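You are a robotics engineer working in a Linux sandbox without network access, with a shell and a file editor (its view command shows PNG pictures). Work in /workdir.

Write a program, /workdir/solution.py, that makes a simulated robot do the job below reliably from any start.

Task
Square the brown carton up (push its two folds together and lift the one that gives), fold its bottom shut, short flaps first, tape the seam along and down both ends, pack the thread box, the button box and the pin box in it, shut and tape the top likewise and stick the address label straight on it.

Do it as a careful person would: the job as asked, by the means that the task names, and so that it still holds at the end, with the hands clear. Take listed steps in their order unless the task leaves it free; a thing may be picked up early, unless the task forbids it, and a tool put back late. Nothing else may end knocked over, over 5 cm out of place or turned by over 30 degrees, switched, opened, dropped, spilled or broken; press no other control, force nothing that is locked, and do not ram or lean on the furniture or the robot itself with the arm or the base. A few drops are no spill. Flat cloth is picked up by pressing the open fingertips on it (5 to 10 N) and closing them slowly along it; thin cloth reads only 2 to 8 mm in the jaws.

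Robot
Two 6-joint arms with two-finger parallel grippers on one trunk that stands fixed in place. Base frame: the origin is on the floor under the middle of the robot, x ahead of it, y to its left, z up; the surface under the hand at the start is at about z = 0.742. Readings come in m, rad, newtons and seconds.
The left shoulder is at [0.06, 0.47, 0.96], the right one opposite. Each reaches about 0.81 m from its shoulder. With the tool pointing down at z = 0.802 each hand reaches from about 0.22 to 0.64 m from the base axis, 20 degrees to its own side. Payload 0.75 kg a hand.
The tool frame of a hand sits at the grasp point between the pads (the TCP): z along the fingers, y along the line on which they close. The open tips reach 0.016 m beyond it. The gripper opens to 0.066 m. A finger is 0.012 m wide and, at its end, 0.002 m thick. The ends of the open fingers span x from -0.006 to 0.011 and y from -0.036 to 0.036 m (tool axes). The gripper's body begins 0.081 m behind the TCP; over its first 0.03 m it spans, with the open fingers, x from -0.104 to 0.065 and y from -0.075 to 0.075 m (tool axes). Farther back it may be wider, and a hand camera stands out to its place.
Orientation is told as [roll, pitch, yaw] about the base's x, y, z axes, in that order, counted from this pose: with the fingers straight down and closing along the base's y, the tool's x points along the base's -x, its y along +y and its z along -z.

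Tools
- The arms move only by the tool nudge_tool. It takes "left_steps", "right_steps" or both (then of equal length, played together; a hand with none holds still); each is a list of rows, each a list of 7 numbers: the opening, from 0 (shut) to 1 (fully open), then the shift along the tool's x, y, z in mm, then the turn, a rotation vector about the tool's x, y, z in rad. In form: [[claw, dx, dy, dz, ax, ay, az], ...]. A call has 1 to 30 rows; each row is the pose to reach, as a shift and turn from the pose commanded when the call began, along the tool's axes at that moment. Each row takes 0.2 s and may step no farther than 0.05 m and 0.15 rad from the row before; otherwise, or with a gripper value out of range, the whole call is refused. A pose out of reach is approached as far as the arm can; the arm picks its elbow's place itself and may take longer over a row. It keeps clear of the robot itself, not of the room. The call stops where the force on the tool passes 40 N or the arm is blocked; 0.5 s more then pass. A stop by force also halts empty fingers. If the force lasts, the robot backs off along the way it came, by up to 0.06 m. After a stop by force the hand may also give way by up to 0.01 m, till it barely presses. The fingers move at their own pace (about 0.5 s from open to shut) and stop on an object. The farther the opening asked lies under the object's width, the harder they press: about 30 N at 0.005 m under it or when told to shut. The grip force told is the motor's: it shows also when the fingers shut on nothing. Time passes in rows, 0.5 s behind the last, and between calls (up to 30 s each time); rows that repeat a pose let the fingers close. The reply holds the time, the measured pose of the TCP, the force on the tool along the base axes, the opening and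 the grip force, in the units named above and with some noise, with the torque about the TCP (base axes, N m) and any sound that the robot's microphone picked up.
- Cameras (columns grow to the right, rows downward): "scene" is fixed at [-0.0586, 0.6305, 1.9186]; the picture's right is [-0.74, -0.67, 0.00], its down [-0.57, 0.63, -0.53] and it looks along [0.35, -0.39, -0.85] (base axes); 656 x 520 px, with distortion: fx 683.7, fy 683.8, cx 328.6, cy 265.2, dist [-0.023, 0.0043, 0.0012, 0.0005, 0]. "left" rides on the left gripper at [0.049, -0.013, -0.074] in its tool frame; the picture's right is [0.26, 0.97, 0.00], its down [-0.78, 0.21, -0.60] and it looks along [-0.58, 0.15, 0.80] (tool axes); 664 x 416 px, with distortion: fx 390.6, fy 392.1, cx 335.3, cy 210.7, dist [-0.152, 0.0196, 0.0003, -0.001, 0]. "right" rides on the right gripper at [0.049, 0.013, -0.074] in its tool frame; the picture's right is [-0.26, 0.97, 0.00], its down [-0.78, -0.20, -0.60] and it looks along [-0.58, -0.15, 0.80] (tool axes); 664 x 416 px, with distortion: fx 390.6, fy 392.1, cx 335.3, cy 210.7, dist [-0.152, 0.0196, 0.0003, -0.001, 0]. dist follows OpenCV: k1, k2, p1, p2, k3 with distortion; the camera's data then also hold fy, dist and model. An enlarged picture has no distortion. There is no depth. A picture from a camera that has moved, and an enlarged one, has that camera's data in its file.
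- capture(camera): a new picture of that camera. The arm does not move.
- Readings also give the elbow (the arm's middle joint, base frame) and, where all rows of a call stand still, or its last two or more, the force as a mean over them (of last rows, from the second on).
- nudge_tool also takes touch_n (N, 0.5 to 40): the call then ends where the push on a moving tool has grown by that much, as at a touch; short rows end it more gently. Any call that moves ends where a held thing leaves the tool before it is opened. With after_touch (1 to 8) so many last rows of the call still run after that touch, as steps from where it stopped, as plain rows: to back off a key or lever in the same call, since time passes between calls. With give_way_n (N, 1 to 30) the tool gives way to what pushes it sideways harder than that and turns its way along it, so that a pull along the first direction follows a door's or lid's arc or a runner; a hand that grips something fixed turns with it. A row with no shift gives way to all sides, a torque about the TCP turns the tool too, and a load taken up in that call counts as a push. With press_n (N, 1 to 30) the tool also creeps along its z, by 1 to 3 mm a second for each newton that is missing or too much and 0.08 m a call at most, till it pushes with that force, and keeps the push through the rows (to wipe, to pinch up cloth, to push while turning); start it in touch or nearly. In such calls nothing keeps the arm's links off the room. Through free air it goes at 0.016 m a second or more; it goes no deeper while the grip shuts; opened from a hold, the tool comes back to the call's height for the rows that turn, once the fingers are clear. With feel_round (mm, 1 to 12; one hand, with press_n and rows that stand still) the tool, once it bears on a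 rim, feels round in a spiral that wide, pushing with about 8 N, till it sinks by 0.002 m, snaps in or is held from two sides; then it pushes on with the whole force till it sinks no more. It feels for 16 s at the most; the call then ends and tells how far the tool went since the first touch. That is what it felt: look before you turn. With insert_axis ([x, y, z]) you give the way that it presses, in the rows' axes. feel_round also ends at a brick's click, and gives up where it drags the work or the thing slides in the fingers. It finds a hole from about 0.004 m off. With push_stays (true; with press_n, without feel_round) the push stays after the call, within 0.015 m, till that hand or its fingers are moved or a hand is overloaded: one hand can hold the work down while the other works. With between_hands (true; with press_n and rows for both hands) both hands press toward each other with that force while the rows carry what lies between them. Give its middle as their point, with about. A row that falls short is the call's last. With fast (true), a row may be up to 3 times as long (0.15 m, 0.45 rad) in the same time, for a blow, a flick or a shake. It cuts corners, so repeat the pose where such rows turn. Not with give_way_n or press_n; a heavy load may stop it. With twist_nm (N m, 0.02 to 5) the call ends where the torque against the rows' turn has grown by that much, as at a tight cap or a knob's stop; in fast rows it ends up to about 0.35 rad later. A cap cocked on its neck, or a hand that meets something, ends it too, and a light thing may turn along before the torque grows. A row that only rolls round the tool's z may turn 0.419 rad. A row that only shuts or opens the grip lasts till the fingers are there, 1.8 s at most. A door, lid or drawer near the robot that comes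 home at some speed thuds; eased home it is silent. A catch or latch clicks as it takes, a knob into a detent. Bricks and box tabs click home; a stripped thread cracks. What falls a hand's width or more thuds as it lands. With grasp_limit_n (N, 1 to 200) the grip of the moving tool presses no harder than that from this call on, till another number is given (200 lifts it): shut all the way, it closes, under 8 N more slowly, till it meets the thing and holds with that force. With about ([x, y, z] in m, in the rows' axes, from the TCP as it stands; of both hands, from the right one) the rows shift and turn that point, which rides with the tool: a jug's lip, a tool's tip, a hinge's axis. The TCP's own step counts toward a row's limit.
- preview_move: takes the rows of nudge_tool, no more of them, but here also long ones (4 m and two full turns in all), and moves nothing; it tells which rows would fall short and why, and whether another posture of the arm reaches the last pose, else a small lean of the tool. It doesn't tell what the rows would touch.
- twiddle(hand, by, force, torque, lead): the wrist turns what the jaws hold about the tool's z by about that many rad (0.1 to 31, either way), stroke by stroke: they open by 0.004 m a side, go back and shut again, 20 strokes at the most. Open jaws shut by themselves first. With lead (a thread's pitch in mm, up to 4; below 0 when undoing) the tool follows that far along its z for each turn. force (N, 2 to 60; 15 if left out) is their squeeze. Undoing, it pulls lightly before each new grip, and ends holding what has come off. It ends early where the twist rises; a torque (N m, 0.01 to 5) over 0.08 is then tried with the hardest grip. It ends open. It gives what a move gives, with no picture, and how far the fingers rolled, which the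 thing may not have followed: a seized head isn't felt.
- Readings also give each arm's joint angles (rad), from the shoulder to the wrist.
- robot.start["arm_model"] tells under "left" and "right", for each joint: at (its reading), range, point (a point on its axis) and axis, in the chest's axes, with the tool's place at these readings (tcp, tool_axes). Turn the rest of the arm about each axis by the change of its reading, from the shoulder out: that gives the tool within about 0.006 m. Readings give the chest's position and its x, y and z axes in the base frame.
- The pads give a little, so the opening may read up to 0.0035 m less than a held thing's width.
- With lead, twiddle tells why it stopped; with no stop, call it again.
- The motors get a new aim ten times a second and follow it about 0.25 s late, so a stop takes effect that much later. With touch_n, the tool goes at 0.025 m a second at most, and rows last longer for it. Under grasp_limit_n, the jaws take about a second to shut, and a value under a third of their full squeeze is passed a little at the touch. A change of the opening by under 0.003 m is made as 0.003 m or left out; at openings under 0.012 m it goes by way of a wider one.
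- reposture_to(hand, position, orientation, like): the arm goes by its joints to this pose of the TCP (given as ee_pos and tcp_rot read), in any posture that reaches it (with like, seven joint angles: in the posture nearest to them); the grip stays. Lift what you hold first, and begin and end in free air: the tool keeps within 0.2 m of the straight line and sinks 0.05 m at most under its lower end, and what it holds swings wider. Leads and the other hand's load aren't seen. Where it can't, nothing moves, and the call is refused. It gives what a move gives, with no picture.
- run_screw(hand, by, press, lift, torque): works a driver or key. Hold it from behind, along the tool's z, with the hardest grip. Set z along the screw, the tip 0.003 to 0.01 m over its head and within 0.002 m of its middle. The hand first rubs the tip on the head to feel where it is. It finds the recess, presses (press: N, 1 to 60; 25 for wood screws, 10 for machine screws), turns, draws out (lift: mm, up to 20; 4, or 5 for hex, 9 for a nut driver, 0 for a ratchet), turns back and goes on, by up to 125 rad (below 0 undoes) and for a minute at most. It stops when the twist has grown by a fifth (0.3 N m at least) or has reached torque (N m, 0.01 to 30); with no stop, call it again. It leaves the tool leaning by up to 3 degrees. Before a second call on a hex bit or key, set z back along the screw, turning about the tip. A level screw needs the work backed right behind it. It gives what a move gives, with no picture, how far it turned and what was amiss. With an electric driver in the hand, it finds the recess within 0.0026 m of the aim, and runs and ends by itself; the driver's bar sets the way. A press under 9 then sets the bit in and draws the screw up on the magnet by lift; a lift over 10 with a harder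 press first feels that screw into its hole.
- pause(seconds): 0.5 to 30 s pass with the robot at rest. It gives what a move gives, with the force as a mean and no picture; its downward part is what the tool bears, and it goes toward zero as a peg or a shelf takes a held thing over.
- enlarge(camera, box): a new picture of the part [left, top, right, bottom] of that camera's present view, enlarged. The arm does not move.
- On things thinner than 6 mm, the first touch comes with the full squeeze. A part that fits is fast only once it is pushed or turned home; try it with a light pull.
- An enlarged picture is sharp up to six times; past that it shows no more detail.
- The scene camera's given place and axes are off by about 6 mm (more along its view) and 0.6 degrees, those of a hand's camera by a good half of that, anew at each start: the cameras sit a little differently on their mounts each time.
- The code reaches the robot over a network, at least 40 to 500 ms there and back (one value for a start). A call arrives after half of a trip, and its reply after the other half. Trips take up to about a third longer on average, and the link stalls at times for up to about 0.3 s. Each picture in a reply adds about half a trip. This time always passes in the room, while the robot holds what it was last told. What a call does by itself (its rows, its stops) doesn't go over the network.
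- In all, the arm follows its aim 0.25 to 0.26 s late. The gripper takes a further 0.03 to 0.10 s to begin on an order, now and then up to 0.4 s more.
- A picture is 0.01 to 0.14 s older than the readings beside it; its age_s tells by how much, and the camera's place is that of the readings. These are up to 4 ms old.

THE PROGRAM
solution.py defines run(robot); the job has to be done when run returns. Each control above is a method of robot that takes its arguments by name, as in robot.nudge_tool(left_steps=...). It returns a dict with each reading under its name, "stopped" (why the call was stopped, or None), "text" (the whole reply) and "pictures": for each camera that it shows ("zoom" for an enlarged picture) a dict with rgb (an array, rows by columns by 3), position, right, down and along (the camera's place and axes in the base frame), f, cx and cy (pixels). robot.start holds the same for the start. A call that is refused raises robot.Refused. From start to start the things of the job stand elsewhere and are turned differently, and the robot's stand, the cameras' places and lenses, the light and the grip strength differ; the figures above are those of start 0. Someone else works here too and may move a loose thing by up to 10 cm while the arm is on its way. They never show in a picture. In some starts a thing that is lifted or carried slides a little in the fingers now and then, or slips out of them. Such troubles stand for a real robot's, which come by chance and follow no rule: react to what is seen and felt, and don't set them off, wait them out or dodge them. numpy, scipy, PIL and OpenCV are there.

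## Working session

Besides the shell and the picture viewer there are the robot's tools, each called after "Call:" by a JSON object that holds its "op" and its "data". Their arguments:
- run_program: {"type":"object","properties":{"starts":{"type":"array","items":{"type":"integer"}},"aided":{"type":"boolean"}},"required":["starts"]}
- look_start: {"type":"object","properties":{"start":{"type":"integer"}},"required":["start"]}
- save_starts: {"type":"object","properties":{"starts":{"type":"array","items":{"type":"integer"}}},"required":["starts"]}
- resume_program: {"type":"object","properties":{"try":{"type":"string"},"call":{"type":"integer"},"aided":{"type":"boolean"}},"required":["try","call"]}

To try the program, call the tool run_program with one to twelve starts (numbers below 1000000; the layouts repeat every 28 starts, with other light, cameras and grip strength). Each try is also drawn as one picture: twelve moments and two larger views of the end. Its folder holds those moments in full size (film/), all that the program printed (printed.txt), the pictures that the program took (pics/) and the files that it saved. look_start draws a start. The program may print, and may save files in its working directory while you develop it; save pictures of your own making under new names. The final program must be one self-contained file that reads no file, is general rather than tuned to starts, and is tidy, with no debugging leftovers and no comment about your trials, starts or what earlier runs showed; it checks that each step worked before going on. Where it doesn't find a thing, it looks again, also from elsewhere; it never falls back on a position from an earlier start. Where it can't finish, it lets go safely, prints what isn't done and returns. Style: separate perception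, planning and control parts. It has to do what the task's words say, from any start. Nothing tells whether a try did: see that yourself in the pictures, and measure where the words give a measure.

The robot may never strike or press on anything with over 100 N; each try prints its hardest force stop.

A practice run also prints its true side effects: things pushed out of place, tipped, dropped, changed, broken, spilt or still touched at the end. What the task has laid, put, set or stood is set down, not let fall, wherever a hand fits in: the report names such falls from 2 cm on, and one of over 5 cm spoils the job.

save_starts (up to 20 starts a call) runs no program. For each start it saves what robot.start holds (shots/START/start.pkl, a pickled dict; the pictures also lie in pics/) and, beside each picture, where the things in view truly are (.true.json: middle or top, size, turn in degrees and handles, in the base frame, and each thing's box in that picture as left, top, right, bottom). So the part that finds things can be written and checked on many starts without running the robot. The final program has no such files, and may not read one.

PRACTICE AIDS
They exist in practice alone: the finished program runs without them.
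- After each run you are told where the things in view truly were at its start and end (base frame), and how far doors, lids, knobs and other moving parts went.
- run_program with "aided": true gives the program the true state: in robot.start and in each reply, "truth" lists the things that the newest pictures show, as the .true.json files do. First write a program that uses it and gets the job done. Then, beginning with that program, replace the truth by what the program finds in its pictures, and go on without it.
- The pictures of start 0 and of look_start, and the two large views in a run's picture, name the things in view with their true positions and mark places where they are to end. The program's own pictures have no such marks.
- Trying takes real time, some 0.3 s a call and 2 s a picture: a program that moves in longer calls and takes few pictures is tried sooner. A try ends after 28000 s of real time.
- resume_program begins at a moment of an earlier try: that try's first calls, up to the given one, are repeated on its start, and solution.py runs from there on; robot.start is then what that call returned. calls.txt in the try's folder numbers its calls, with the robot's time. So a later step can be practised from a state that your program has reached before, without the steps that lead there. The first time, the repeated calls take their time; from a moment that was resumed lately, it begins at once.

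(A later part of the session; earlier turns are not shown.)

Call:
{"op": "run_program", "data": {"starts": [2,3,4,5,6,7,8,9,10,11,12,14], "aided": true}}

```text
start 2: the program ran to its end; ended at 1197 s after 546 calls; force stops 2, the hardest at 42 N; side effects: none; picture: runs/087_start2/film.png
truly, at the start (base frame, m): brown carton middle [0.421, 0.041, 0.744], turned -80.0 degrees; thread box middle [0.337, 0.316, 0.757], turned -84.0 degrees; brown carton inside top [0.38, 0.034, 0.815], turned -80.0 degrees; button box middle [0.55, 0.295, 0.756], turned 119.0 degrees; pin box middle [0.445, 0.33, 0.753], turned -145.0 degrees; address label middle [0.318, -0.278, 0.815], turned -110.0 degrees; brown carton back bottom flap middle [0.363, -0.111, 0.753], turned to 0.0 degrees (shut 90.0, open 0.0); brown carton back wall middle [0.445, -0.097, 0.753], turned to 178.0 degrees (shut 90.0, open 0.0); brown carton front bottom flap middle [0.339, 0.026, 0.744], turned to 0.0 degrees (shut 90.0, open 0.0); brown carton left bottom flap middle [0.337, 0.057, 0.75], turned to 0.0 degrees (shut 90.0, open 0.0); brown carton left wall middle [0.416, 0.07, 0.75], turned to 2.0 degrees (shut 90.0, open 0.0); label feeder middle [0.349, -0.289, 0.777], turned -110.0 degrees; brown carton back top flap middle [0.528, -0.083, 0.753], turned to 0.0 degrees (shut 90.0, open 0.0); brown carton left top flap middle [0.495, 0.084, 0.75], turned to 0.0 degrees (shut 90.0, open 0.0); brown carton front top flap middle [0.504, 0.055, 0.744], turned to 0.0 degrees (shut 90.0, open 0.0); blue tape gun middle [0.59, -0.372, 0.769], turned 73.0 degrees
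truly, at the end (base frame, m): brown carton middle [0.527, 0.123, 0.792], turned -24.0 degrees; thread box middle [0.556, 0.034, 0.766], turned -111.0 degrees; brown carton inside top [0.498, 0.057, 0.75], turned -24.0 degrees; pin box middle [0.513, 0.086, 0.763], turned -114.0 degrees; address label middle [0.318, -0.278, 0.815], turned -110.0 degrees; brown carton front top flap middle [0.52, 0.107, 0.872], turned to 28.0 degrees (shut 90.0, open 0.0); brown carton back top flap middle [0.466, -0.019, 0.874], turned to -17.0 degrees (shut 90.0, open 0.0); brown carton left top flap middle [0.438, 0.083, 0.84], turned to 84.5 degrees (shut 90.0, open 0.0); brown carton right top flap middle [0.56, 0.03, 0.84], turned to 83.1 degrees (shut 90.0, open 0.0); brown carton left wall middle [0.405, 0.097, 0.792], turned to 89.4 degrees (shut 90.0, open 0.0); brown carton back wall middle [0.471, -0.01, 0.792], turned to 90.6 degrees (shut 90.0, open 0.0); brown carton right wall middle [0.592, 0.016, 0.792], turned to 89.4 degrees (shut 90.0, open 0.0); brown carton back bottom flap middle [0.485, 0.023, 0.744], turned to 90.0 degrees (shut 90.0, open 0.0); label feeder middle [0.349, -0.289, 0.777], turned -110.0 degrees; brown carton right bottom flap middle [0.559, 0.03, 0.747], turned to 89.7 degrees (shut 90.0, open 0.0); carton leaflet middle [0.779, 0.057, 0.873], turned -96.0 degrees
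truly, parts that move: brown carton back bottom flap turns from 90 (shut) to 0 (open) degrees: 0 at the start, 0 to 90.3 on the way, 90 at the end; brown carton back wall turns from 90 (shut) to 0 (open) degrees: 178 at the start, 45 to 178 on the way, 90.6 at the end; brown carton front bottom flap turns from 90 (shut) to 0 (open) degrees: 0 at the start, 0 to 90.3 on the way, 90 at the end; brown carton left bottom flap turns from 90 (shut) to 0 (open) degrees: 0 at the start, 0 to 143.8 on the way, 89.7 at the end; brown carton left wall turns from 90 (shut) to 0 (open) degrees: 2 at the start, 2 to 135 on the way, 89.4 at the end; brown carton back top flap turns from 90 (shut) to 0 (open) degrees: 0 at the start, -37 to 7 on the way, -17 at the end; brown carton left top flap turns from 90 (shut) to 0 (open) degrees: 0 at the start, -0.9 to 139.7 on the way, 84.5 at the end; brown carton front top flap turns from 90 (shut) to 0 (open) degrees: 0 at the start, 0 to 78.1 on the way, 28 at the end

start 3: the program ran to its end; ended at 1108 s after 554 calls; force stops 0; side effects: none; picture: runs/087_start3/film.png
truly, at the start (base frame, m): brown carton middle [0.391, 0.113, 0.744], turned -76.0 degrees; thread box middle [0.336, 0.301, 0.757], turned 171.0 degrees; brown carton inside top [0.351, 0.102, 0.815], turned -76.0 degrees; button box middle [0.583, 0.303, 0.756], turned -103.0 degrees; pin box middle [0.357, 0.404, 0.753], turned 62.0 degrees; address label middle [0.32, -0.25, 0.815], turned -89.0 degrees; brown carton back bottom flap middle [0.344, -0.043, 0.753], turned to 0.0 degrees (shut 90.0, open 0.0); brown carton back wall middle [0.426, -0.023, 0.753], turned to 178.0 degrees (shut 90.0, open 0.0); brown carton front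 bottom flap middle [0.31, 0.092, 0.744], turned to 0.0 degrees (shut 90.0, open 0.0); brown carton back top flap middle [0.507, -0.002, 0.753], turned to 0.0 degrees (shut 90.0, open 0.0); brown carton left bottom flap middle [0.307, 0.122, 0.75], turned to 0.0 degrees (shut 90.0, open 0.0); label feeder middle [0.353, -0.249, 0.777], turned -89.0 degrees; brown carton left wall middle [0.384, 0.142, 0.75], turned to 2.0 degrees (shut 90.0, open 0.0); brown carton front top flap middle [0.473, 0.133, 0.744], turned to 0.0 degrees (shut 90.0, open 0.0); brown carton left top flap middle [0.462, 0.162, 0.75], turned to 0.0 degrees (shut 90.0, open 0.0); blue tape gun middle [0.546, -0.357, 0.769], turned 97.0 degrees
truly, at the end (base frame, m): brown carton middle [0.495, 0.016, 0.792], turned -27.0 degrees; button box middle [0.413, 0.003, 0.765], turned 60.0 degrees; address label middle [0.48, -0.018, 0.842], turned -118.0 degrees; label feeder middle [0.353, -0.249, 0.777], turned -89.0 degrees; blue tape gun middle [0.548, -0.351, 0.769], turned 96.0 degrees; brown carton back wall middle [0.431, -0.113, 0.792], turned to 90.0 degrees (shut 90.0, open 0.0); brown carton back top flap middle [0.447, -0.081, 0.84], turned to 90.2 degrees (shut 90.0, open 0.0)
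truly, parts that move: brown carton back bottom flap turns from 90 (shut) to 0 (open) degrees: 0 at the start, -0.1 to 90.3 on the way, 90 at the end; brown carton back wall turns from 90 (shut) to 0 (open) degrees: 178 at the start, 45 to 178 on the way, 90 at the end; brown carton front bottom flap turns from 90 (shut) to 0 (open) degrees: 0 at the start, 0 to 90.3 on the way, 90 at the end; brown carton back top flap turns from 90 (shut) to 0 (open) degrees: 0 at the start, 0 to 90.3 on the way, 90.2 at the end; brown carton left bottom flap turns from 90 (shut) to 0 (open) degrees: 0 at the start, 0 to 143.8 on the way, 89.7 at the end; brown carton left wall turns from 90 (shut) to 0 (open) degrees: 2 at the start, 2 to 135 on the way, 90 at the end; brown carton front top flap turns from 90 (shut) to 0 (open) degrees: 0 at the start, 0 to 90.4 on the way, 90.3 at the end; brown carton left top flap turns from 90 (shut) to 0 (open) degrees: 0 at the start, 0 to 139.7 on the way, 90 at the end

start 4: the program ran to its end; ended at 887 s after 521 calls; force stops 0; side effects: none; picture: runs/087_start4/film.png
truly, at the start (base frame, m): brown carton middle [0.466, 0.036, 0.744], turned -82.0 degrees; thread box middle [0.488, 0.397, 0.757], turned 72.0 degrees; brown carton inside top [0.424, 0.031, 0.815], turned -82.0 degrees; button box middle [0.475, 0.237, 0.756], turned 97.0 degrees; pin box middle [0.607, 0.308, 0.753], turned 127.0 degrees; address label middle [0.385, -0.329, 0.815], turned -86.0 degrees; brown carton back bottom flap middle [0.401, -0.113, 0.753], turned to 0.0 degrees (shut 90.0, open 0.0); brown carton front bottom flap middle [0.383, 0.025, 0.744], turned to 0.0 degrees (shut 90.0, open 0.0); brown carton left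 bottom flap middle [0.383, 0.056, 0.75], turned to 0.0 degrees (shut 90.0, open 0.0); brown carton right bottom flap middle [0.409, -0.143, 0.746], turned to -0.0 degrees (shut 90.0, open 0.0); brown carton back wall middle [0.484, -0.102, 0.753], turned to 178.0 degrees (shut 90.0, open 0.0); brown carton left wall middle [0.462, 0.066, 0.75], turned to 2.0 degrees (shut 90.0, open 0.0); brown carton right wall middle [0.488, -0.132, 0.746], turned to 2.0 degrees (shut 90.0, open 0.0); brown carton back top flap middle [0.568, -0.091, 0.753], turned to 0.0 degrees (shut 90.0, open 0.0); brown carton left top flap middle [0.541, 0.077, 0.75], turned to 0.0 degrees (shut 90.0, open 0.0); brown carton front top flap middle [0.549, 0.047, 0.744], turned to 0.0 degrees (shut 90.0, open 0.0)
truly, at the end (base frame, m): brown carton middle [0.428, -0.142, 0.861], turned -24.0 degrees; thread box middle [0.499, 0.48, 0.757], turned 12.0 degrees; brown carton inside top [0.458, -0.077, 0.903], turned -24.0 degrees; button box middle [0.365, 0.456, 0.756], turned 30.0 degrees; pin box middle [0.612, 0.31, 0.753], turned 135.0 degrees; address label middle [0.385, -0.329, 0.815], turned -86.0 degrees; brown carton front bottom flap middle [0.428, -0.142, 0.945], turned to 0.1 degrees (shut 90.0, open 0.0); brown carton back bottom flap middle [0.489, -0.012, 0.945], turned to 0.4 degrees (shut 90.0, open 0.0); brown carton right bottom flap middle [0.519, -0.104, 0.906], turned to 89.4 degrees (shut 90.0, open 0.0); brown carton left bottom flap middle [0.398, -0.05, 0.907], turned to 87.2 degrees (shut 90.0, open 0.0); brown carton back wall middle [0.489, -0.012, 0.861], turned to 90.9 degrees (shut 90.0, open 0.0); brown carton right wall middle [0.552, -0.119, 0.861],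 turned to 89.1 degrees (shut 90.0, open 0.0); brown carton front top flap middle [0.429, -0.141, 0.777], turned to 1.5 degrees (shut 90.0, open 0.0); brown carton back top flap middle [0.489, -0.012, 0.777], turned to 0.1 degrees (shut 90.0, open 0.0); brown carton right top flap middle [0.551, -0.119, 0.781], turned to -0.0 degrees (shut 90.0, open 0.0); brown carton left top flap middle [0.366, -0.035, 0.781], turned to 0.0 degrees (shut 90.0, open 0.0)
truly, parts that move: brown carton back bottom flap turns from 90 (shut) to 0 (open) degrees: 0 at the start, 0 to 0.4 on the way, 0.4 at the end; brown carton front bottom flap turns from 90 (shut) to 0 (open) degrees: 0 at the start, 0 to 0.1 on the way, 0.1 at the end; brown carton left bottom flap turns from 90 (shut) to 0 (open) degrees: 0 at the start, -1.6 to 144 on the way, 87.2 at the end; brown carton right bottom flap turns from 90 (shut) to 0 (open) degrees: -0 at the start, -0 to 147.6 on the way, 89.4 at the end; brown carton back wall turns from 90 (shut) to 0 (open) degrees: 178 at the start, 45 to 178 on the way, 90.9 at the end; brown carton left wall turns from 90 (shut) to 0 (open) degrees: 2 at the start, 2 to 135 on the way, 89.1 at the end; brown carton right wall turns from 90 (shut) to 0 (open) degrees: 2 at the start, 2 to 135 on the way, 89.1 at the end; brown carton back top flap turns from 90 (shut) to 0 (open) degrees: 0 at the start, 0 to 4.5 on the way, 0.1 at the end

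start 5: the program ran to its end; ended at 1757 s after 737 calls; force stops 0; side effects: none; picture: runs/087_start5/film.png
truly, at the start (base frame, m): brown carton middle [0.474, 0.097, 0.744], turned -90.0 degrees; thread box middle [0.363, 0.42, 0.757], turned -123.0 degrees; brown carton inside top [0.432, 0.097, 0.815], turned -90.0 degrees; button box middle [0.523, 0.374, 0.756], turned -177.0 degrees; pin box middle [0.364, 0.3, 0.753], turned 126.0 degrees; address label middle [0.35, -0.284, 0.815], turned -70.0 degrees; brown carton back bottom flap middle [0.391, -0.043, 0.753], turned to 0.0 degrees (shut 90.0, open 0.0); brown carton right bottom flap middle [0.395, -0.073, 0.746], turned to -0.0 degrees (shut 90.0, open 0.0); brown carton front bottom flap middle [0.39, 0.097, 0.744], turned to 0.0 degrees (shut 90.0, open 0.0); brown carton left bottom flap middle [0.394, 0.127, 0.75], turned to 0.0 degrees (shut 90.0, open 0.0); brown carton back wall middle [0.475, -0.043, 0.753], turned to 178.0 degrees (shut 90.0, open 0.0); brown carton right wall middle [0.475, -0.073, 0.746], turned to 2.0 degrees (shut 90.0, open 0.0); brown carton left wall middle [0.473, 0.127, 0.75], turned to 2.0 degrees (shut 90.0, open 0.0); label feeder middle [0.382, -0.273, 0.777], turned -70.0 degrees; brown carton left top flap middle [0.553, 0.128, 0.75], turned to 0.0 degrees (shut 90.0, open 0.0); brown carton back top flap middle [0.559, -0.042, 0.753], turned to 0.0 degrees (shut 90.0, open 0.0)
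truly, at the end (base frame, m): brown carton middle [0.509, 0.0, 0.792], turned -26.0 degrees; address label middle [0.495, -0.037, 0.843], turned -116.0 degrees; label feeder middle [0.382, -0.273, 0.777], turned -70.0 degrees; blue tape gun middle [0.584, -0.325, 0.769], turned 94.0 degrees; brown carton back wall middle [0.444, -0.128, 0.792], turned to 89.4 degrees (shut 90.0, open 0.0); brown carton back top flap middle [0.46, -0.096, 0.84], turned to 90.1 degrees (shut 90.0, open 0.0)
truly, parts that move: brown carton back bottom flap turns from 90 (shut) to 0 (open) degrees: 0 at the start, -1.4 to 90.4 on the way, 90 at the end; brown carton right bottom flap turns from 90 (shut) to 0 (open) degrees: -0 at the start, -0 to 143.1 on the way, 89.7 at the end; brown carton front bottom flap turns from 90 (shut) to 0 (open) degrees: 0 at the start, -1.4 to 90.3 on the way, 90 at the end; brown carton left bottom flap turns from 90 (shut) to 0 (open) degrees: 0 at the start, -0.3 to 144.1 on the way, 89.7 at the end; brown carton back wall turns from 90 (shut) to 0 (open) degrees: 178 at the start, 45 to 178 on the way, 89.4 at the end; brown carton right wall turns from 90 (shut) to 0 (open) degrees: 2 at the start, 2 to 135 on the way, 90.6 at the end; brown carton left wall turns from 90 (shut) to 0 (open) degrees: 2 at the start, 2 to 135 on the way, 90.6 at the end; brown carton left top flap turns from 90 (shut) to 0 (open) degrees: 0 at the start, 0 to 139.9 on the way, 90 at the end

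start 6: the program ran to its end; ended at 1588 s after 752 calls; force stops 0; side effects: none; picture: runs/087_start6/film.png
truly, at the start (base frame, m): brown carton middle [0.413, 0.17, 0.744], turned -90.0 degrees; thread box middle [0.368, 0.398, 0.757], turned 104.0 degrees; brown carton inside top [0.371, 0.17, 0.815], turned -90.0 degrees; button box middle [0.541, 0.32, 0.757], turned -49.0 degrees; pin box middle [0.307, 0.529, 0.753], turned -128.0 degrees; address label middle [0.343, -0.19, 0.815], turned -90.0 degrees; brown carton back bottom flap middle [0.329, 0.03, 0.753], turned to 0.0 degrees (shut 90.0, open 0.0); brown carton right bottom flap middle [0.333, 0.0, 0.746], turned to -0.0 degrees (shut 90.0, open 0.0); brown carton back wall middle [0.413, 0.03, 0.753], turned to 178.0 degrees (shut 90.0, open 0.0); brown carton right wall middle [0.413, 0.0, 0.746], turned to 2.0 degrees (shut 90.0, open 0.0); brown carton front bottom flap middle [0.329, 0.17, 0.744], turned to 0.0 degrees (shut 90.0, open 0.0); label feeder middle [0.376, -0.19, 0.777], turned -90.0 degrees; brown carton left bottom flap middle [0.333, 0.2, 0.75], turned to 0.0 degrees (shut 90.0, open 0.0); brown carton back top flap middle [0.497, 0.03, 0.753], turned to 0.0 degrees (shut 90.0, open 0.0); brown carton right top flap middle [0.493, 0.0, 0.746], turned to -0.0 degrees (shut 90.0, open 0.0); brown carton left wall middle [0.413, 0.2, 0.75], turned to 2.0 degrees (shut 90.0, open 0.0)
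truly, at the end (base frame, m): brown carton middle [0.482, 0.033, 0.792], turned -18.0 degrees; address label middle [0.474, -0.007, 0.842], turned -109.0 degrees; label feeder middle [0.376, -0.19, 0.777], turned -90.0 degrees; blue tape gun middle [0.555, -0.242, 0.769], turned 91.0 degrees; brown carton back wall middle [0.438, -0.103, 0.792], turned to 90.6 degrees (shut 90.0, open 0.0)
truly, parts that move: brown carton back bottom flap turns from 90 (shut) to 0 (open) degrees: 0 at the start, 0 to 90.4 on the way, 90 at the end; brown carton right bottom flap turns from 90 (shut) to 0 (open) degrees: -0 at the start, -0 to 144.9 on the way, 89.7 at the end; brown carton back wall turns from 90 (shut) to 0 (open) degrees: 178 at the start, 45 to 178 on the way, 90.6 at the end; brown carton right wall turns from 90 (shut) to 0 (open) degrees: 2 at the start, 2 to 135 on the way, 89.4 at the end; brown carton front bottom flap turns from 90 (shut) to 0 (open) degrees: 0 at the start, 0 to 90.3 on the way, 90 at the end; brown carton left bottom flap turns from 90 (shut) to 0 (open) degrees: 0 at the start, 0 to 144 on the way, 89.7 at the end; brown carton back top flap turns from 90 (shut) to 0 (open) degrees: 0 at the start, 0 to 90.3 on the way, 90.1 at the end; brown carton right top flap turns from 90 (shut) to 0 (open) degrees: -0 at the start, -0 to 137.6 on the way, 90 at the end

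start 7: the program ran to its end; ended at 1262 s after 657 calls; force stops 6, the hardest at 51 N; side effects: pc carton right top is still touched; picture: runs/087_start7/film.png
truly, at the start (base frame, m): brown carton middle [0.465, 0.108, 0.744], turned -94.0 degrees; thread box middle [0.414, 0.337, 0.757], turned 65.0 degrees; brown carton inside top [0.423, 0.111, 0.815], turned -94.0 degrees; button box middle [0.624, 0.407, 0.756], turned 104.0 degrees; pin box middle [0.518, 0.317, 0.753], turned -51.0 degrees; address label middle [0.455, -0.252, 0.815], turned -69.0 degrees; brown carton back bottom flap middle [0.372, -0.026, 0.753], turned to 0.0 degrees (shut 90.0, open 0.0); brown carton back wall middle [0.456, -0.031, 0.753], turned to 178.0 degrees (shut 90.0, open 0.0); brown carton front bottom flap middle [0.381, 0.114, 0.744], turned to 0.0 degrees (shut 90.0, open 0.0); brown carton left bottom flap middle [0.387, 0.144, 0.75], turned to 0.0 degrees (shut 90.0, open 0.0); brown carton back top flap middle [0.54, -0.037, 0.753], turned to 0.0 degrees (shut 90.0, open 0.0); brown carton left wall middle [0.467, 0.138, 0.75], turned to 2.0 degrees (shut 90.0, open 0.0); brown carton front top flap middle [0.549, 0.103, 0.744], turned to 0.0 degrees (shut 90.0, open 0.0); brown carton left top flap middle [0.547, 0.133, 0.75], turned to 0.0 degrees (shut 90.0, open 0.0); label feeder middle [0.486, -0.24, 0.777], turned -69.0 degrees
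truly, at the end (base frame, m): brown carton middle [0.439, 0.054, 0.792], turned -18.0 degrees; thread box middle [0.486, -0.023, 0.766], turned 76.0 degrees; button box middle [0.371, 0.019, 0.765], turned 69.0 degrees; pin box middle [0.426, 0.012, 0.759], turned -103.0 degrees; address label middle [0.455, -0.252, 0.815], turned -69.0 degrees; brown carton right top flap middle [0.517, -0.047, 0.872], turned to -4.2 degrees (shut 90.0, open 0.0); brown carton left top flap middle [0.346, 0.009, 0.86], turned to 47.4 degrees (shut 90.0, open 0.0); brown carton right wall middle [0.515, -0.046, 0.792], turned to 89.3 degrees (shut 90.0, open 0.0); brown carton front top flap middle [0.439, 0.054, 0.876], turned to -0.6 degrees (shut 90.0, open 0.0); brown carton back top flap middle [0.396, -0.083, 0.876], turned to 0.3 degrees (shut 90.0, open 0.0); brown carton back wall middle [0.396, -0.083, 0.792], turned to 90.7 degrees (shut 90.0, open 0.0); brown carton left wall middle [0.321, 0.017, 0.792], turned to 89.3 degrees (shut 90.0, open 0.0); brown carton right bottom flap middle [0.481, -0.036, 0.747], turned to 89.7 degrees (shut 90.0, open 0.0); brown carton front bottom flap middle [0.428, 0.02, 0.744], turned to 90.0 degrees (shut 90.0, open 0.0); brown carton back bottom flap middle [0.407, -0.049, 0.744], turned to 90.0 degrees (shut 90.0, open 0.0); label feeder middle [0.486, -0.24, 0.777], turned -69.0 degrees
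truly, parts that move: brown carton back bottom flap turns from 90 (shut) to 0 (open) degrees: 0 at the start, 0 to 90.3 on the way, 90 at the end; brown carton back wall turns from 90 (shut) to 0 (open) degrees: 178 at the start, 45 to 178 on the way, 90.7 at the end; brown carton front bottom flap turns from 90 (shut) to 0 (open) degrees: 0 at the start, 0 to 90.3 on the way, 90 at the end; brown carton left bottom flap turns from 90 (shut) to 0 (open) degrees: 0 at the start, -0.1 to 144 on the way, 89.7 at the end; brown carton back top flap turns from 90 (shut) to 0 (open) degrees: 0 at the start, 0 to 2.7 on the way, 0.3 at the end; brown carton left wall turns from 90 (shut) to 0 (open) degrees: 2 at the start, 2 to 135 on the way, 89.3 at the end; brown carton front top flap turns from 90 (shut) to 0 (open) degrees: 0 at the start, -5.8 to 2.3 on the way, -0.6 at the end; brown carton left top flap turns from 90 (shut) to 0 (open) degrees: 0 at the start, -1.3 to 110.4 on the way, 47.4 at the end

start 8: the program ran to its end; ended at 1290 s after 666 calls; force stops 13, the hardest at 40 N; side effects: pc carton front bottom is still touched; picture: runs/087_start8/film.png
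truly, at the start (base frame, m): brown carton middle [0.499, 0.094, 0.744], turned -96.0 degrees; thread box middle [0.404, 0.344, 0.757], turned 79.0 degrees; brown carton inside top [0.457, 0.098, 0.815], turned -96.0 degrees; button box middle [0.617, 0.381, 0.756], turned 168.0 degrees; pin box middle [0.558, 0.3, 0.753], turned -179.0 degrees; address label middle [0.406, -0.274, 0.815], turned -83.0 degrees; brown carton back bottom flap middle [0.401, -0.036, 0.753], turned to 0.0 degrees (shut 90.0, open 0.0); brown carton back wall middle [0.484, -0.045, 0.753], turned to 178.0 degrees (shut 90.0, open 0.0); brown carton left bottom flap middle [0.422, 0.132, 0.75], turned to 0.0 degrees (shut 90.0, open 0.0); brown carton front bottom flap middle [0.415, 0.103, 0.744], turned to 0.0 degrees (shut 90.0, open 0.0); label feeder middle [0.439, -0.27, 0.777], turned -83.0 degrees; brown carton left wall middle [0.502, 0.124, 0.75], turned to 2.0 degrees (shut 90.0, open 0.0); brown carton back top flap middle [0.567, -0.054, 0.753], turned to 0.0 degrees (shut 90.0, open 0.0); brown carton left top flap middle [0.581, 0.115, 0.75], turned to 0.0 degrees (shut 90.0, open 0.0)
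truly, at the end (base frame, m): address label middle [0.406, -0.274, 0.815], turned -83.0 degrees; label feeder middle [0.439, -0.27, 0.777], turned -83.0 degrees; blue tape gun middle [0.71, -0.334, 0.769], turned 43.0 degrees
truly, parts that move: brown carton back bottom flap turns from 90 (shut) to 0 (open) degrees: 0 at the start, 0 to 90.3 on the way, 90.1 at the end; brown carton back wall turns from 90 (shut) to 0 (open) degrees: 178 at the start, 45 to 178 on the way, 89.9 at the end; brown carton left bottom flap turns from 90 (shut) to 0 (open) degrees: 0 at the start, -7.7 to 144.7 on the way, 89.8 at the end; brown carton front bottom flap turns from 90 (shut) to 0 (open) degrees: 0 at the start, 0 to 90.3 on the way, 90.1 at the end; brown carton left wall turns from 90 (shut) to 0 (open) degrees: 2 at the start, 2 to 135 on the way, 90.1 at the end; brown carton back top flap turns from 90 (shut) to 0 (open) degrees: 0 at the start, -0.3 to 90.3 on the way, 90.2 at the end; brown carton left top flap turns from 90 (shut) to 0 (open) degrees: 0 at the start, -8.1 to 139.9 on the way, 89.9 at the end; brown carton front top flap turns from 90 (shut) to 0 (open) degrees: 0 at the start, -0.2 to 90.3 on the way, 90.2 at the end

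start 9: the program ran to its end; ended at 1259 s after 604 calls; force stops 0; side effects: none; picture: runs/087_start9/film.png
truly, at the start (base frame, m): brown carton middle [0.413, 0.12, 0.744], turned -90.0 degrees; thread box middle [0.346, 0.338, 0.757], turned -160.0 degrees; brown carton inside top [0.371, 0.12, 0.815], turned -90.0 degrees; button box middle [0.539, 0.32, 0.756], turned 105.0 degrees; pin box middle [0.447, 0.436, 0.753], turned -121.0 degrees; address label middle [0.343, -0.24, 0.815], turned -90.0 degrees; brown carton back bottom flap middle [0.329, -0.02, 0.753], turned to 0.0 degrees (shut 90.0, open 0.0); brown carton right bottom flap middle [0.333, -0.05, 0.746], turned to -0.0 degrees (shut 90.0, open 0.0); brown carton front bottom flap middle [0.329, 0.12, 0.744], turned to 0.0 degrees (shut 90.0, open 0.0); brown carton back wall middle [0.413, -0.02, 0.753], turned to 178.0 degrees (shut 90.0, open 0.0); brown carton left bottom flap middle [0.333, 0.15, 0.75], turned to 0.0 degrees (shut 90.0, open 0.0); brown carton right wall middle [0.413, -0.05, 0.746], turned to 2.0 degrees (shut 90.0, open 0.0); brown carton left wall middle [0.413, 0.15, 0.75], turned to 2.0 degrees (shut 90.0, open 0.0); brown carton back top flap middle [0.497, -0.02, 0.753], turned to 0.0 degrees (shut 90.0, open 0.0); brown carton right top flap middle [0.493, -0.05, 0.746], turned to -0.0 degrees (shut 90.0, open 0.0); brown carton front top flap middle [0.497, 0.12, 0.744], turned to 0.0 degrees (shut 90.0, open 0.0)
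truly, at the end (base frame, m): brown carton middle [0.482, 0.013, 0.792], turned -24.0 degrees; address label middle [0.471, -0.026, 0.842], turned -115.0 degrees; label feeder middle [0.376, -0.24, 0.777], turned -90.0 degrees; blue tape gun middle [0.549, -0.295, 0.769], turned 93.0 degrees; brown carton back wall middle [0.423, -0.118, 0.792], turned to 90.3 degrees (shut 90.0, open 0.0); brown carton back top flap middle [0.438, -0.086, 0.84], turned to 90.1 degrees (shut 90.0, open 0.0)
truly, parts that move: brown carton back bottom flap turns from 90 (shut) to 0 (open) degrees: 0 at the start, 0 to 90.4 on the way, 90 at the end; brown carton right bottom flap turns from 90 (shut) to 0 (open) degrees: -0 at the start, -0 to 147 on the way, 89.7 at the end; brown carton front bottom flap turns from 90 (shut) to 0 (open) degrees: 0 at the start, 0 to 90.3 on the way, 90 at the end; brown carton back wall turns from 90 (shut) to 0 (open) degrees: 178 at the start, 45 to 178 on the way, 90.3 at the end; brown carton left bottom flap turns from 90 (shut) to 0 (open) degrees: 0 at the start, 0 to 144.3 on the way, 89.7 at the end; brown carton right wall turns from 90 (shut) to 0 (open) degrees: 2 at the start, 2 to 135 on the way, 89.7 at the end; brown carton left wall turns from 90 (shut) to 0 (open) degrees: 2 at the start, 2 to 135 on the way, 89.7 at the end; brown carton back top flap turns from 90 (shut) to 0 (open) degrees: 0 at the start, 0 to 90.2 on the way, 90.1 at the end

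start 10: the program ran to its end; ended at 1890 s after 894 calls; force stops 0; side effects: none; picture: runs/087_start10/film.png
truly, at the start (base frame, m): brown carton middle [0.368, 0.141, 0.744], turned -18.0 degrees; thread box middle [0.389, 0.375, 0.757], turned 1.0 degrees; brown carton inside top [0.355, 0.101, 0.815], turned -18.0 degrees; button box middle [0.543, 0.376, 0.756], turned -103.0 degrees; pin box middle [0.304, 0.492, 0.753], turned -93.0 degrees; address label middle [0.306, -0.234, 0.815], turned -88.0 degrees; brown carton left top flap middle [0.363, 0.227, 0.75], turned to 0.0 degrees (shut 90.0, open 0.0); brown carton left bottom flap middle [0.315, 0.074, 0.75], turned to 0.0 degrees (shut 90.0, open 0.0); brown carton front bottom flap middle [0.343, 0.062, 0.744], turned to 0.0 degrees (shut 90.0, open 0.0); brown carton front top flap middle [0.393, 0.221, 0.744], turned to 0.0 degrees (shut 90.0, open 0.0); brown carton left wall middle [0.339, 0.151, 0.75], turned to 2.0 degrees (shut 90.0, open 0.0); label feeder middle [0.339, -0.233, 0.777], turned -88.0 degrees; brown carton back bottom flap middle [0.476, 0.019, 0.753], turned to 0.0 degrees (shut 90.0, open 0.0); brown carton back wall middle [0.501, 0.099, 0.753], turned to 178.0 degrees (shut 90.0, open 0.0); brown carton back top flap middle [0.527, 0.179, 0.753], turned to 0.0 degrees (shut 90.0, open 0.0); brown carton right top flap middle [0.554, 0.166, 0.746], turned to -0.0 degrees (shut 90.0, open 0.0)
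truly, at the end (base frame, m): brown carton middle [0.466, -0.004, 0.792], turned -27.0 degrees; address label middle [0.452, -0.037, 0.843], turned -115.0 degrees; label feeder middle [0.339, -0.233, 0.777], turned -88.0 degrees; brown carton back wall middle [0.4, -0.132, 0.792], turned to 89.4 degrees (shut 90.0, open 0.0); brown carton back top flap middle [0.416, -0.1, 0.84], turned to 90.2 degrees (shut 90.0, open 0.0); cuff block middle [0.585, -0.67, 0.753], turned -8.0 degrees
truly, parts that move: brown carton left top flap turns from 90 (shut) to 0 (open) degrees: 0 at the start, 0 to 139.8 on the way, 90 at the end; brown carton left bottom flap turns from 90 (shut) to 0 (open) degrees: 0 at the start, 0 to 144.1 on the way, 89.7 at the end; brown carton front bottom flap turns from 90 (shut) to 0 (open) degrees: 0 at the start, 0 to 90.3 on the way, 90 at the end; brown carton front top flap turns from 90 (shut) to 0 (open) degrees: 0 at the start, -0.2 to 90.3 on the way, 90.3 at the end; brown carton left wall turns from 90 (shut) to 0 (open) degrees: 2 at the start, 2 to 135 on the way, 90.6 at the end; brown carton back bottom flap turns from 90 (shut) to 0 (open) degrees: 0 at the start, 0 to 90.4 on the way, 90 at the end; brown carton back wall turns from 90 (shut) to 0 (open) degrees: 178 at the start, 45 to 178 on the way, 89.4 at the end; brown carton back top flap turns from 90 (shut) to 0 (open) degrees: 0 at the start, -0.6 to 90.4 on the way, 90.2 at the end

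start 11: the program ran to its end; ended at 1224 s after 525 calls; force stops 0; side effects: none; picture: runs/087_start11/film.png
truly, at the start (base frame, m): brown carton middle [0.425, 0.1, 0.744], turned -102.0 degrees; thread box middle [0.327, 0.366, 0.757], turned -145.0 degrees; brown carton inside top [0.384, 0.109, 0.815], turned -102.0 degrees; button box middle [0.549, 0.343, 0.756], turned -131.0 degrees; pin box middle [0.442, 0.343, 0.753], turned -115.0 degrees; address label middle [0.317, -0.251, 0.815], turned -114.0 degrees; brown carton back bottom flap middle [0.314, -0.019, 0.753], turned to 0.0 degrees (shut 90.0, open 0.0); brown carton back wall middle [0.396, -0.037, 0.753], turned to 178.0 degrees (shut 90.0, open 0.0); brown carton front bottom flap middle [0.343, 0.118, 0.744], turned to 0.0 degrees (shut 90.0, open 0.0); brown carton left bottom flap middle [0.353, 0.146, 0.75], turned to 0.0 degrees (shut 90.0, open 0.0); brown carton back top flap middle [0.478, -0.054, 0.753], turned to 0.0 degrees (shut 90.0, open 0.0); brown carton left wall middle [0.432, 0.129, 0.75], turned to 2.0 degrees (shut 90.0, open 0.0); label feeder middle [0.347, -0.264, 0.777], turned -114.0 degrees; brown carton front top flap middle [0.507, 0.082, 0.744], turned to 0.0 degrees (shut 90.0, open 0.0); brown carton left top flap middle [0.51, 0.113, 0.75], turned to 0.0 degrees (shut 90.0, open 0.0)
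truly, at the end (base frame, m): brown carton middle [0.478, 0.009, 0.792], turned -25.0 degrees; button box middle [0.393, -0.006, 0.765], turned -115.0 degrees; address label middle [0.465, -0.028, 0.842], turned -115.0 degrees; label feeder middle [0.347, -0.264, 0.777], turned -114.0 degrees; blue tape gun middle [0.584, -0.337, 0.769], turned 92.0 degrees; brown carton back wall middle [0.417, -0.122, 0.792], turned to 89.6 degrees (shut 90.0, open 0.0); brown carton back top flap middle [0.432, -0.089, 0.84], turned to 90.2 degrees (shut 90.0, open 0.0)
truly, parts that move: brown carton back bottom flap turns from 90 (shut) to 0 (open) degrees: 0 at the start, -0.4 to 90.3 on the way, 90 at the end; brown carton back wall turns from 90 (shut) to 0 (open) degrees: 178 at the start, 45 to 178 on the way, 89.6 at the end; brown carton front bottom flap turns from 90 (shut) to 0 (open) degrees: 0 at the start, -0.1 to 90.3 on the way, 90 at the end; brown carton left bottom flap turns from 90 (shut) to 0 (open) degrees: 0 at the start, 0 to 143.9 on the way, 89.7 at the end; brown carton back top flap turns from 90 (shut) to 0 (open) degrees: 0 at the start, 0 to 90.3 on the way, 90.2 at the end; brown carton left wall turns from 90 (shut) to 0 (open) degrees: 2 at the start, 2 to 135 on the way, 90.4 at the end; brown carton front top flap turns from 90 (shut) to 0 (open) degrees: 0 at the start, 0 to 90.3 on the way, 90.3 at the end; brown carton left top flap turns from 90 (shut) to 0 (open) degrees: 0 at the start, -0.1 to 139.8 on the way, 90 at the end

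start 12: the program ran to its end; ended at 1169 s after 546 calls; force stops 1, the hardest at 40 N; side effects: none; picture: runs/087_start12/film.png
truly, at the start (base frame, m): brown carton middle [0.302, 0.057, 0.744], turned -84.0 degrees; thread box middle [0.392, 0.268, 0.757], turned -172.0 degrees; brown carton inside top [0.26, 0.053, 0.815], turned -84.0 degrees; button box middle [0.34, 0.375, 0.756], turned 145.0 degrees; pin box middle [0.509, 0.275, 0.753], turned 97.0 degrees; address label middle [0.311, -0.326, 0.815], turned -87.0 degrees; brown carton back wall middle [0.315, -0.082, 0.753], turned to 178.0 degrees (shut 90.0, open 0.0); brown carton back top flap middle [0.398, -0.074, 0.753], turned to 0.0 degrees (shut 90.0, open 0.0); brown carton back bottom flap middle [0.232, -0.09, 0.753], turned to 0.0 degrees (shut 90.0, open 0.0); brown carton front top flap middle [0.385, 0.065, 0.744], turned to 0.0 degrees (shut 90.0, open 0.0); brown carton left top flap middle [0.378, 0.095, 0.75], turned to 0.0 degrees (shut 90.0, open 0.0); brown carton left wall middle [0.299, 0.087, 0.75], turned to 2.0 degrees (shut 90.0, open 0.0); brown carton front bottom flap middle [0.218, 0.049, 0.744], turned to 0.0 degrees (shut 90.0, open 0.0); brown carton left bottom flap middle [0.219, 0.08, 0.75], turned to 0.0 degrees (shut 90.0, open 0.0); label feeder middle [0.344, -0.325, 0.777], turned -87.0 degrees; carton leaflet middle [0.735, 0.053, 0.873], turned -78.0 degrees
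truly, at the end (base frame, m): brown carton middle [0.457, -0.039, 0.792], turned -31.0 degrees; button box middle [0.371, -0.043, 0.765], turned -121.0 degrees; address label middle [0.441, -0.073, 0.843], turned -120.0 degrees; label feeder middle [0.344, -0.325, 0.777], turned -87.0 degrees; blue tape gun middle [0.554, -0.363, 0.769], turned 84.0 degrees; brown carton back wall middle [0.381, -0.162, 0.792], turned to 89.4 degrees (shut 90.0, open 0.0); brown carton back top flap middle [0.4, -0.131, 0.84], turned to 90.2 degrees (shut 90.0, open 0.0); brown carton right top flap middle [0.476, -0.134, 0.836], turned to 90.0 degrees (shut 90.0, open 0.0); brown carton right wall middle [0.506, -0.153, 0.792], turned to 90.6 degrees (shut 90.0, open 0.0); brown carton back bottom flap middle [0.4, -0.131, 0.744], turned to 90.0 degrees (shut 90.0, open 0.0); brown carton left top flap middle [0.362, -0.067, 0.836], turned to 90.0 degrees (shut 90.0, open 0.0); brown carton front top flap middle [0.438, -0.07, 0.84], turned to 90.3 degrees (shut 90.0, open 0.0)
truly, parts that move: brown carton back wall turns from 90 (shut) to 0 (open) degrees: 178 at the start, 45 to 178 on the way, 89.4 at the end; brown carton back top flap turns from 90 (shut) to 0 (open) degrees: 0 at the start, -0.1 to 90.3 on the way, 90.2 at the end; brown carton back bottom flap turns from 90 (shut) to 0 (open) degrees: 0 at the start, -0.5 to 90.3 on the way, 90 at the end; brown carton front top flap turns from 90 (shut) to 0 (open) degrees: 0 at the start, 0 to 90.3 on the way, 90.3 at the end; brown carton left top flap turns from 90 (shut) to 0 (open) degrees: 0 at the start, 0 to 139.8 on the way, 90 at the end; brown carton left wall turns from 90 (shut) to 0 (open) degrees: 2 at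 the start, 2 to 135 on the way, 90.6 at the end; brown carton front bottom flap turns from 90 (shut) to 0 (open) degrees: 0 at the start, -0.1 to 90.3 on the way, 90 at the end; brown carton left bottom flap turns from 90 (shut) to 0 (open) degrees: 0 at the start, 0 to 144.2 on the way, 89.7 at the end

start 14: the program ran to its end; ended at 1212 s after 561 calls; force stops 0; side effects: none; picture: runs/087_start14/film.png
truly, at the start (base frame, m): brown carton middle [0.431, 0.203, 0.744], turned -111.0 degrees; thread box middle [0.326, 0.436, 0.757], turned 5.0 degrees; brown carton inside top [0.392, 0.218, 0.815], turned -111.0 degrees; button box middle [0.516, 0.496, 0.756], turned 72.0 degrees; pin box middle [0.424, 0.561, 0.753], turned -161.0 degrees; address label middle [0.307, -0.17, 0.815], turned -89.0 degrees; brown carton right bottom flap middle [0.295, 0.073, 0.746], turned to -0.0 degrees (shut 90.0, open 0.0); brown carton back bottom flap middle [0.303, 0.103, 0.753], turned to 0.0 degrees (shut 90.0, open 0.0); brown carton right wall middle [0.37, 0.044, 0.746], turned to 2.0 degrees (shut 90.0, open 0.0); brown carton back wall middle [0.381, 0.073, 0.753], turned to 178.0 degrees (shut 90.0, open 0.0); brown carton right top flap middle [0.444, 0.016, 0.746], turned to -0.0 degrees (shut 90.0, open 0.0); label feeder middle [0.34, -0.17, 0.777], turned -89.0 degrees; brown carton back top flap middle [0.459, 0.042, 0.753], turned to 0.0 degrees (shut 90.0, open 0.0); brown carton left bottom flap middle [0.368, 0.26, 0.75], turned to 0.0 degrees (shut 90.0, open 0.0); brown carton front bottom flap middle [0.353, 0.233, 0.744], turned to 0.0 degrees (shut 90.0, open 0.0); brown carton left wall middle [0.442, 0.231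, 0.75], turned to 2.0 degrees (shut 90.0, open 0.0)
truly, at the end (base frame, m): brown carton middle [0.47, 0.051, 0.792], turned -18.0 degrees; address label middle [0.463, 0.012, 0.842], turned -109.0 degrees; label feeder middle [0.34, -0.17, 0.777], turned -90.0 degrees
truly, parts that move: brown carton right bottom flap turns from 90 (shut) to 0 (open) degrees: -0 at the start, -0 to 144.5 on the way, 89.7 at the end; brown carton back bottom flap turns from 90 (shut) to 0 (open) degrees: 0 at the start, 0 to 90.4 on the way, 90 at the end; brown carton right wall turns from 90 (shut) to 0 (open) degrees: 2 at the start, 2 to 135 on the way, 90 at the end; brown carton back wall turns from 90 (shut) to 0 (open) degrees: 178 at the start, 45 to 178 on the way, 90 at the end; brown carton right top flap turns from 90 (shut) to 0 (open) degrees: -0 at the start, -0 to 137.8 on the way, 90 at the end; brown carton back top flap turns from 90 (shut) to 0 (open) degrees: 0 at the start, 0 to 90.3 on the way, 90.2 at the end; brown carton left bottom flap turns from 90 (shut) to 0 (open) degrees: 0 at the start, 0 to 143.8 on the way, 89.7 at the end; brown carton front bottom flap turns from 90 (shut) to 0 (open) degrees: 0 at the start, 0 to 90.3 on the way, 90 at the end
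```

```bash
cd /workdir; dev/S 087 6; grep -H "tape \[" runs/087_*/log.txt | sed 's/runs.087_//; s/.log.txt//'
```

```text
== 087_start10 [894] CKPT trouble t=1890 real=1790 cpu=43
[894] label on 0.48045692 [0.0004 0.0322 0.0025] -2.422486072265343
[894] TROUBLE 11 the label does not lie straight on the carton ['<lambda>:87', 'stick_label:146']
== 087_start11 [525] CKPT 12 t=1224 real=1076 cpu=33
[523] label on 0.5160111 [-0.002   0.0296  0.0025] -2.1323575284146266
== 087_start12 [546] CKPT 12 t=1169 real=1078 cpu=35
[490] !! stopped in row 2 (right hand): the force on the tool passed its limit at 40 N (the readings are from after the stop)
[490] Trying again, as stopped in row 2 (right hand): the force on the tool passed its limit at 40 N (the readings are from after the stop).
[544] label on 0.5489057 [-0.0006  0.0309  0.0025] -2.236137944122742
== 087_start14 [561] CKPT 12 t=1212 real=1086 cpu=49
[559] label on 0.5587534 [0.0002 0.032  0.0025] -2.4892491868785136
== 087_start2 [546] CKPT trouble t=1196 real=1070 cpu=45
[475] !! stopped in row 18 (right hand): the held thing left the tool
[475] Trying again, as stopped in row 18 (right hand): the held thing left the tool.
[481] !! stopped in row 5 (right hand): the held thing left the tool
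[501] !! stopped in row 3 (right hand): the held thing left the tool
[501] Trying again, as stopped in row 3 (right hand): the held thing left the tool.
[546] TROUBLE 9 stopped in row 3 (right hand): the held thing left the tool ['<lambda>:87', 'shut_flaps:95', 'persist:27']
== 087_start3 [554] CKPT trouble t=1108 real=1016 cpu=44
[554] label on 0.43731695 [0.0025 0.0398 0.0025] -6.488980434858593
[554] TROUBLE 11 the label does not lie straight on the carton ['<lambda>:87', 'stick_label:146']
== 087_start4 [521] CKPT trouble t=886 real=731 cpu=67
[161] Trying again, as the button box could not be picked up.
[208] Trying again, as the button box could not be picked up.
[256] Trying again, as the button box could not be picked up.
[319] Trying again, as the button box could not be picked up.
[521] TROUBLE 4 it did not work ['<lambda>:87', 'shut_flaps:95', 'persist:27']
== 087_start5 [736] CKPT trouble t=1756 real=1631 cpu=62
[2] REFUSED reposture_to it found no way there; nothing moved
[145] !! stopped in row 3 (right hand): the arm was blocked (hand on something outside)
[145] Trying again, as stopped in row 3 (right hand): the arm was blocked (hand on something outside).
[147] heard thud
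[736] label on 0.33704233 [0.0004 0.0345 0.0025] -7.473478231099946
[736] TROUBLE 11 the label does not lie straight on the carton ['<lambda>:87', 'stick_label:146']
== 087_start6 [752] CKPT 12 t=1588 real=1533 cpu=59
[474] Trying again, as the right hand cannot reach [0.213 0.064 1.016].
[750] label on 0.5872302 [0.0011 0.0333 0.0025] 2.731829856882303
== 087_start7 [657] CKPT trouble t=1262 real=1086 cpu=67
[575] Trying again, as stopped in row 24 (right hand): the force on the tool passed its limit at 40 N (the readings are from after the stop).
[616] !! stopped in row 24 (right hand): the force on the tool passed its limit at 46 N (the readings are from after the stop)
[616] Trying again, as stopped in row 24 (right hand): the force on the tool passed its limit at 46 N (the readings are from after the stop).
[657] !! stopped in row 24 (right hand): the force on the tool passed its limit at 40 N (the readings are from after the stop) (hand on the other arm)
[657] Trying again, as stopped in row 24 (right hand): the force on the tool passed its limit at 40 N (the readings are from after the stop) (hand on the other arm).
[657] TROUBLE 9 stopped in row 24 (right hand): the force on the tool passed its limit at 40 N (the readings are from after the stop) (hand on the other arm) ['<lambda>:8
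== 087_start8 [572] CKPT 9 t=1109 real=977 cpu=46
[313] !! stopped in row 3 (right hand): the force on the tool passed its limit at 40 N (the readings are from after the stop)
[314] !! stopped in row 3 (right hand): the force on the tool passed its limit at 40 N (the readings are from after the stop)
[318] !! stopped in row 8 (right hand): the force on the tool passed its limit at 40 N (the readings are from after the stop)
[318] Trying again, as stopped in row 8 (right hand): the force on the tool passed its limit at 40 N (the readings are from after the stop).
[657] Trying again, as the carton does not look as it should.
ValueError: cannot reshape array of size 0 into shape (0,33,newaxis,3)
== 087_start9 [604] CKPT trouble t=1258 real=1197 cpu=45
[604] label on 0.5 [-0.0023  0.0316  0.0025] -3.3131725882870384
[604] TROUBLE 11 the label does not lie straight on the carton ['<lambda>:87', 'stick_label:146']
start10:[280] tape [0.01 0.   0.69 0.62 0.66 0.66 0.66 0.64 0.19 0.17]
start10:[351] tape [-0.   -0.    0.66  0.62  0.65  0.66  0.66  0.63  0.16  0.13]
start10:[421] tape [-0.    0.    0.66  0.6   0.65  0.66  0.65  0.64  0.19  0.16]
start10:[494] tape [0.78 0.83 0.73 0.6  0.64 0.66 0.66 0.65 0.16 0.13]
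start10:[713] tape [ 0.    0.01  0.01 -0.   -0.01 -0.01  0.55  0.03  0.26  0.26]
start10:[782] tape [-0.01  0.    0.65  0.62  0.65  0.67  0.66  0.63  0.26  0.25]
start10:[854] tape [0.55 0.6  0.63 0.64 0.66 0.66 0.66 0.64 0.3  0.32]
start11:[270] tape [0.6  0.67 0.61 0.64 0.62 0.65 0.65 0.65 0.23 0.2 ]
start11:[480] tape [0.65 0.56 0.58 0.63 0.64 0.63 0.64 0.63 0.4  0.42]
start12:[263] tape [0.77 0.76 0.61 0.64 0.66 0.68 0.67 0.65 0.24 0.21]
start12:[478] tape [0.77 0.76 0.63 0.66 0.64 0.64 0.64 0.65 0.27 0.23]
start14:[305] tape [0.52 0.57 0.73 0.73 0.73 0.73 0.7  0.71 0.26 0.22]
start14:[519] tape [0.41 0.41 0.71 0.7  0.69 0.69 0.69 0.68 0.25 0.26]
start2:[288] tape [0.66 0.72 0.56 0.62 0.6  0.59 0.58 0.63 0.3  0.3 ]
start3:[288] tape [0.77 0.79 0.58 0.63 0.66 0.66 0.67 0.68 0.22 0.19]
start3:[512] tape [0.57 0.55 0.61 0.66 0.68 0.66 0.67 0.66 0.29 0.29]
start5:[342] tape [0.55 0.55 0.74 0.74 0.72 0.71 0.71 0.71 0.38 0.39]
start5:[559] tape [0.02 0.02 0.7  0.69 0.7  0.68 0.71 0.7  0.39 0.43]
start5:[626] tape [0.01 0.   0.72 0.69 0.71 0.67 0.7  0.69 0.41 0.41]
start5:[694] tape [0.58 0.58 0.71 0.7  0.71 0.7  0.69 0.69 0.38 0.42]
start6:[293] tape [0.55 0.62 0.78 0.74 0.78 0.77 0.75 0.77 0.29 0.26]
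start6:[507] tape [-0.02 -0.03 -0.   -0.01 -0.01 -0.    0.76  0.75  0.24  0.21]
start6:[575] tape [-0.    0.41  0.75  0.78  0.74  0.76  0.76  0.77  0.25  0.27]
start6:[643] tape [-0.    0.44  0.77  0.75  0.74  0.74  0.75  0.74  0.2   0.22]
start6:[711] tape [0.4  0.41 0.76 0.78 0.79 0.76 0.76 0.76 0.21 0.23]
start7:[326] tape [0.48 0.48 0.61 0.59 0.56 0.66 0.56 0.54 0.38 0.41]
start8:[297] tape [-0.   -0.   -0.05 -0.    0.01  0.01  0.    0.   -0.01 -0.02]
start8:[351] tape [-0.01 -0.01 -0.05 -0.01  0.01  0.01  0.01  0.01 -0.02 -0.01]
start8:[421] tape [0.67 0.72 0.77 0.79 0.81 0.82 0.87 0.78 0.31 0.27]
start9:[283] tape [0.51 0.55 0.75 0.75 0.75 0.74 0.75 0.71 0.28 0.28]
start9:[494] tape [-0.02 -0.02  0.73  0.73  0.74  0.73  0.73  0.71  0.32  0.34]
start9:[562] tape [0.53 0.56 0.74 0.73 0.73 0.73 0.74 0.7  0.32 0.34]
```

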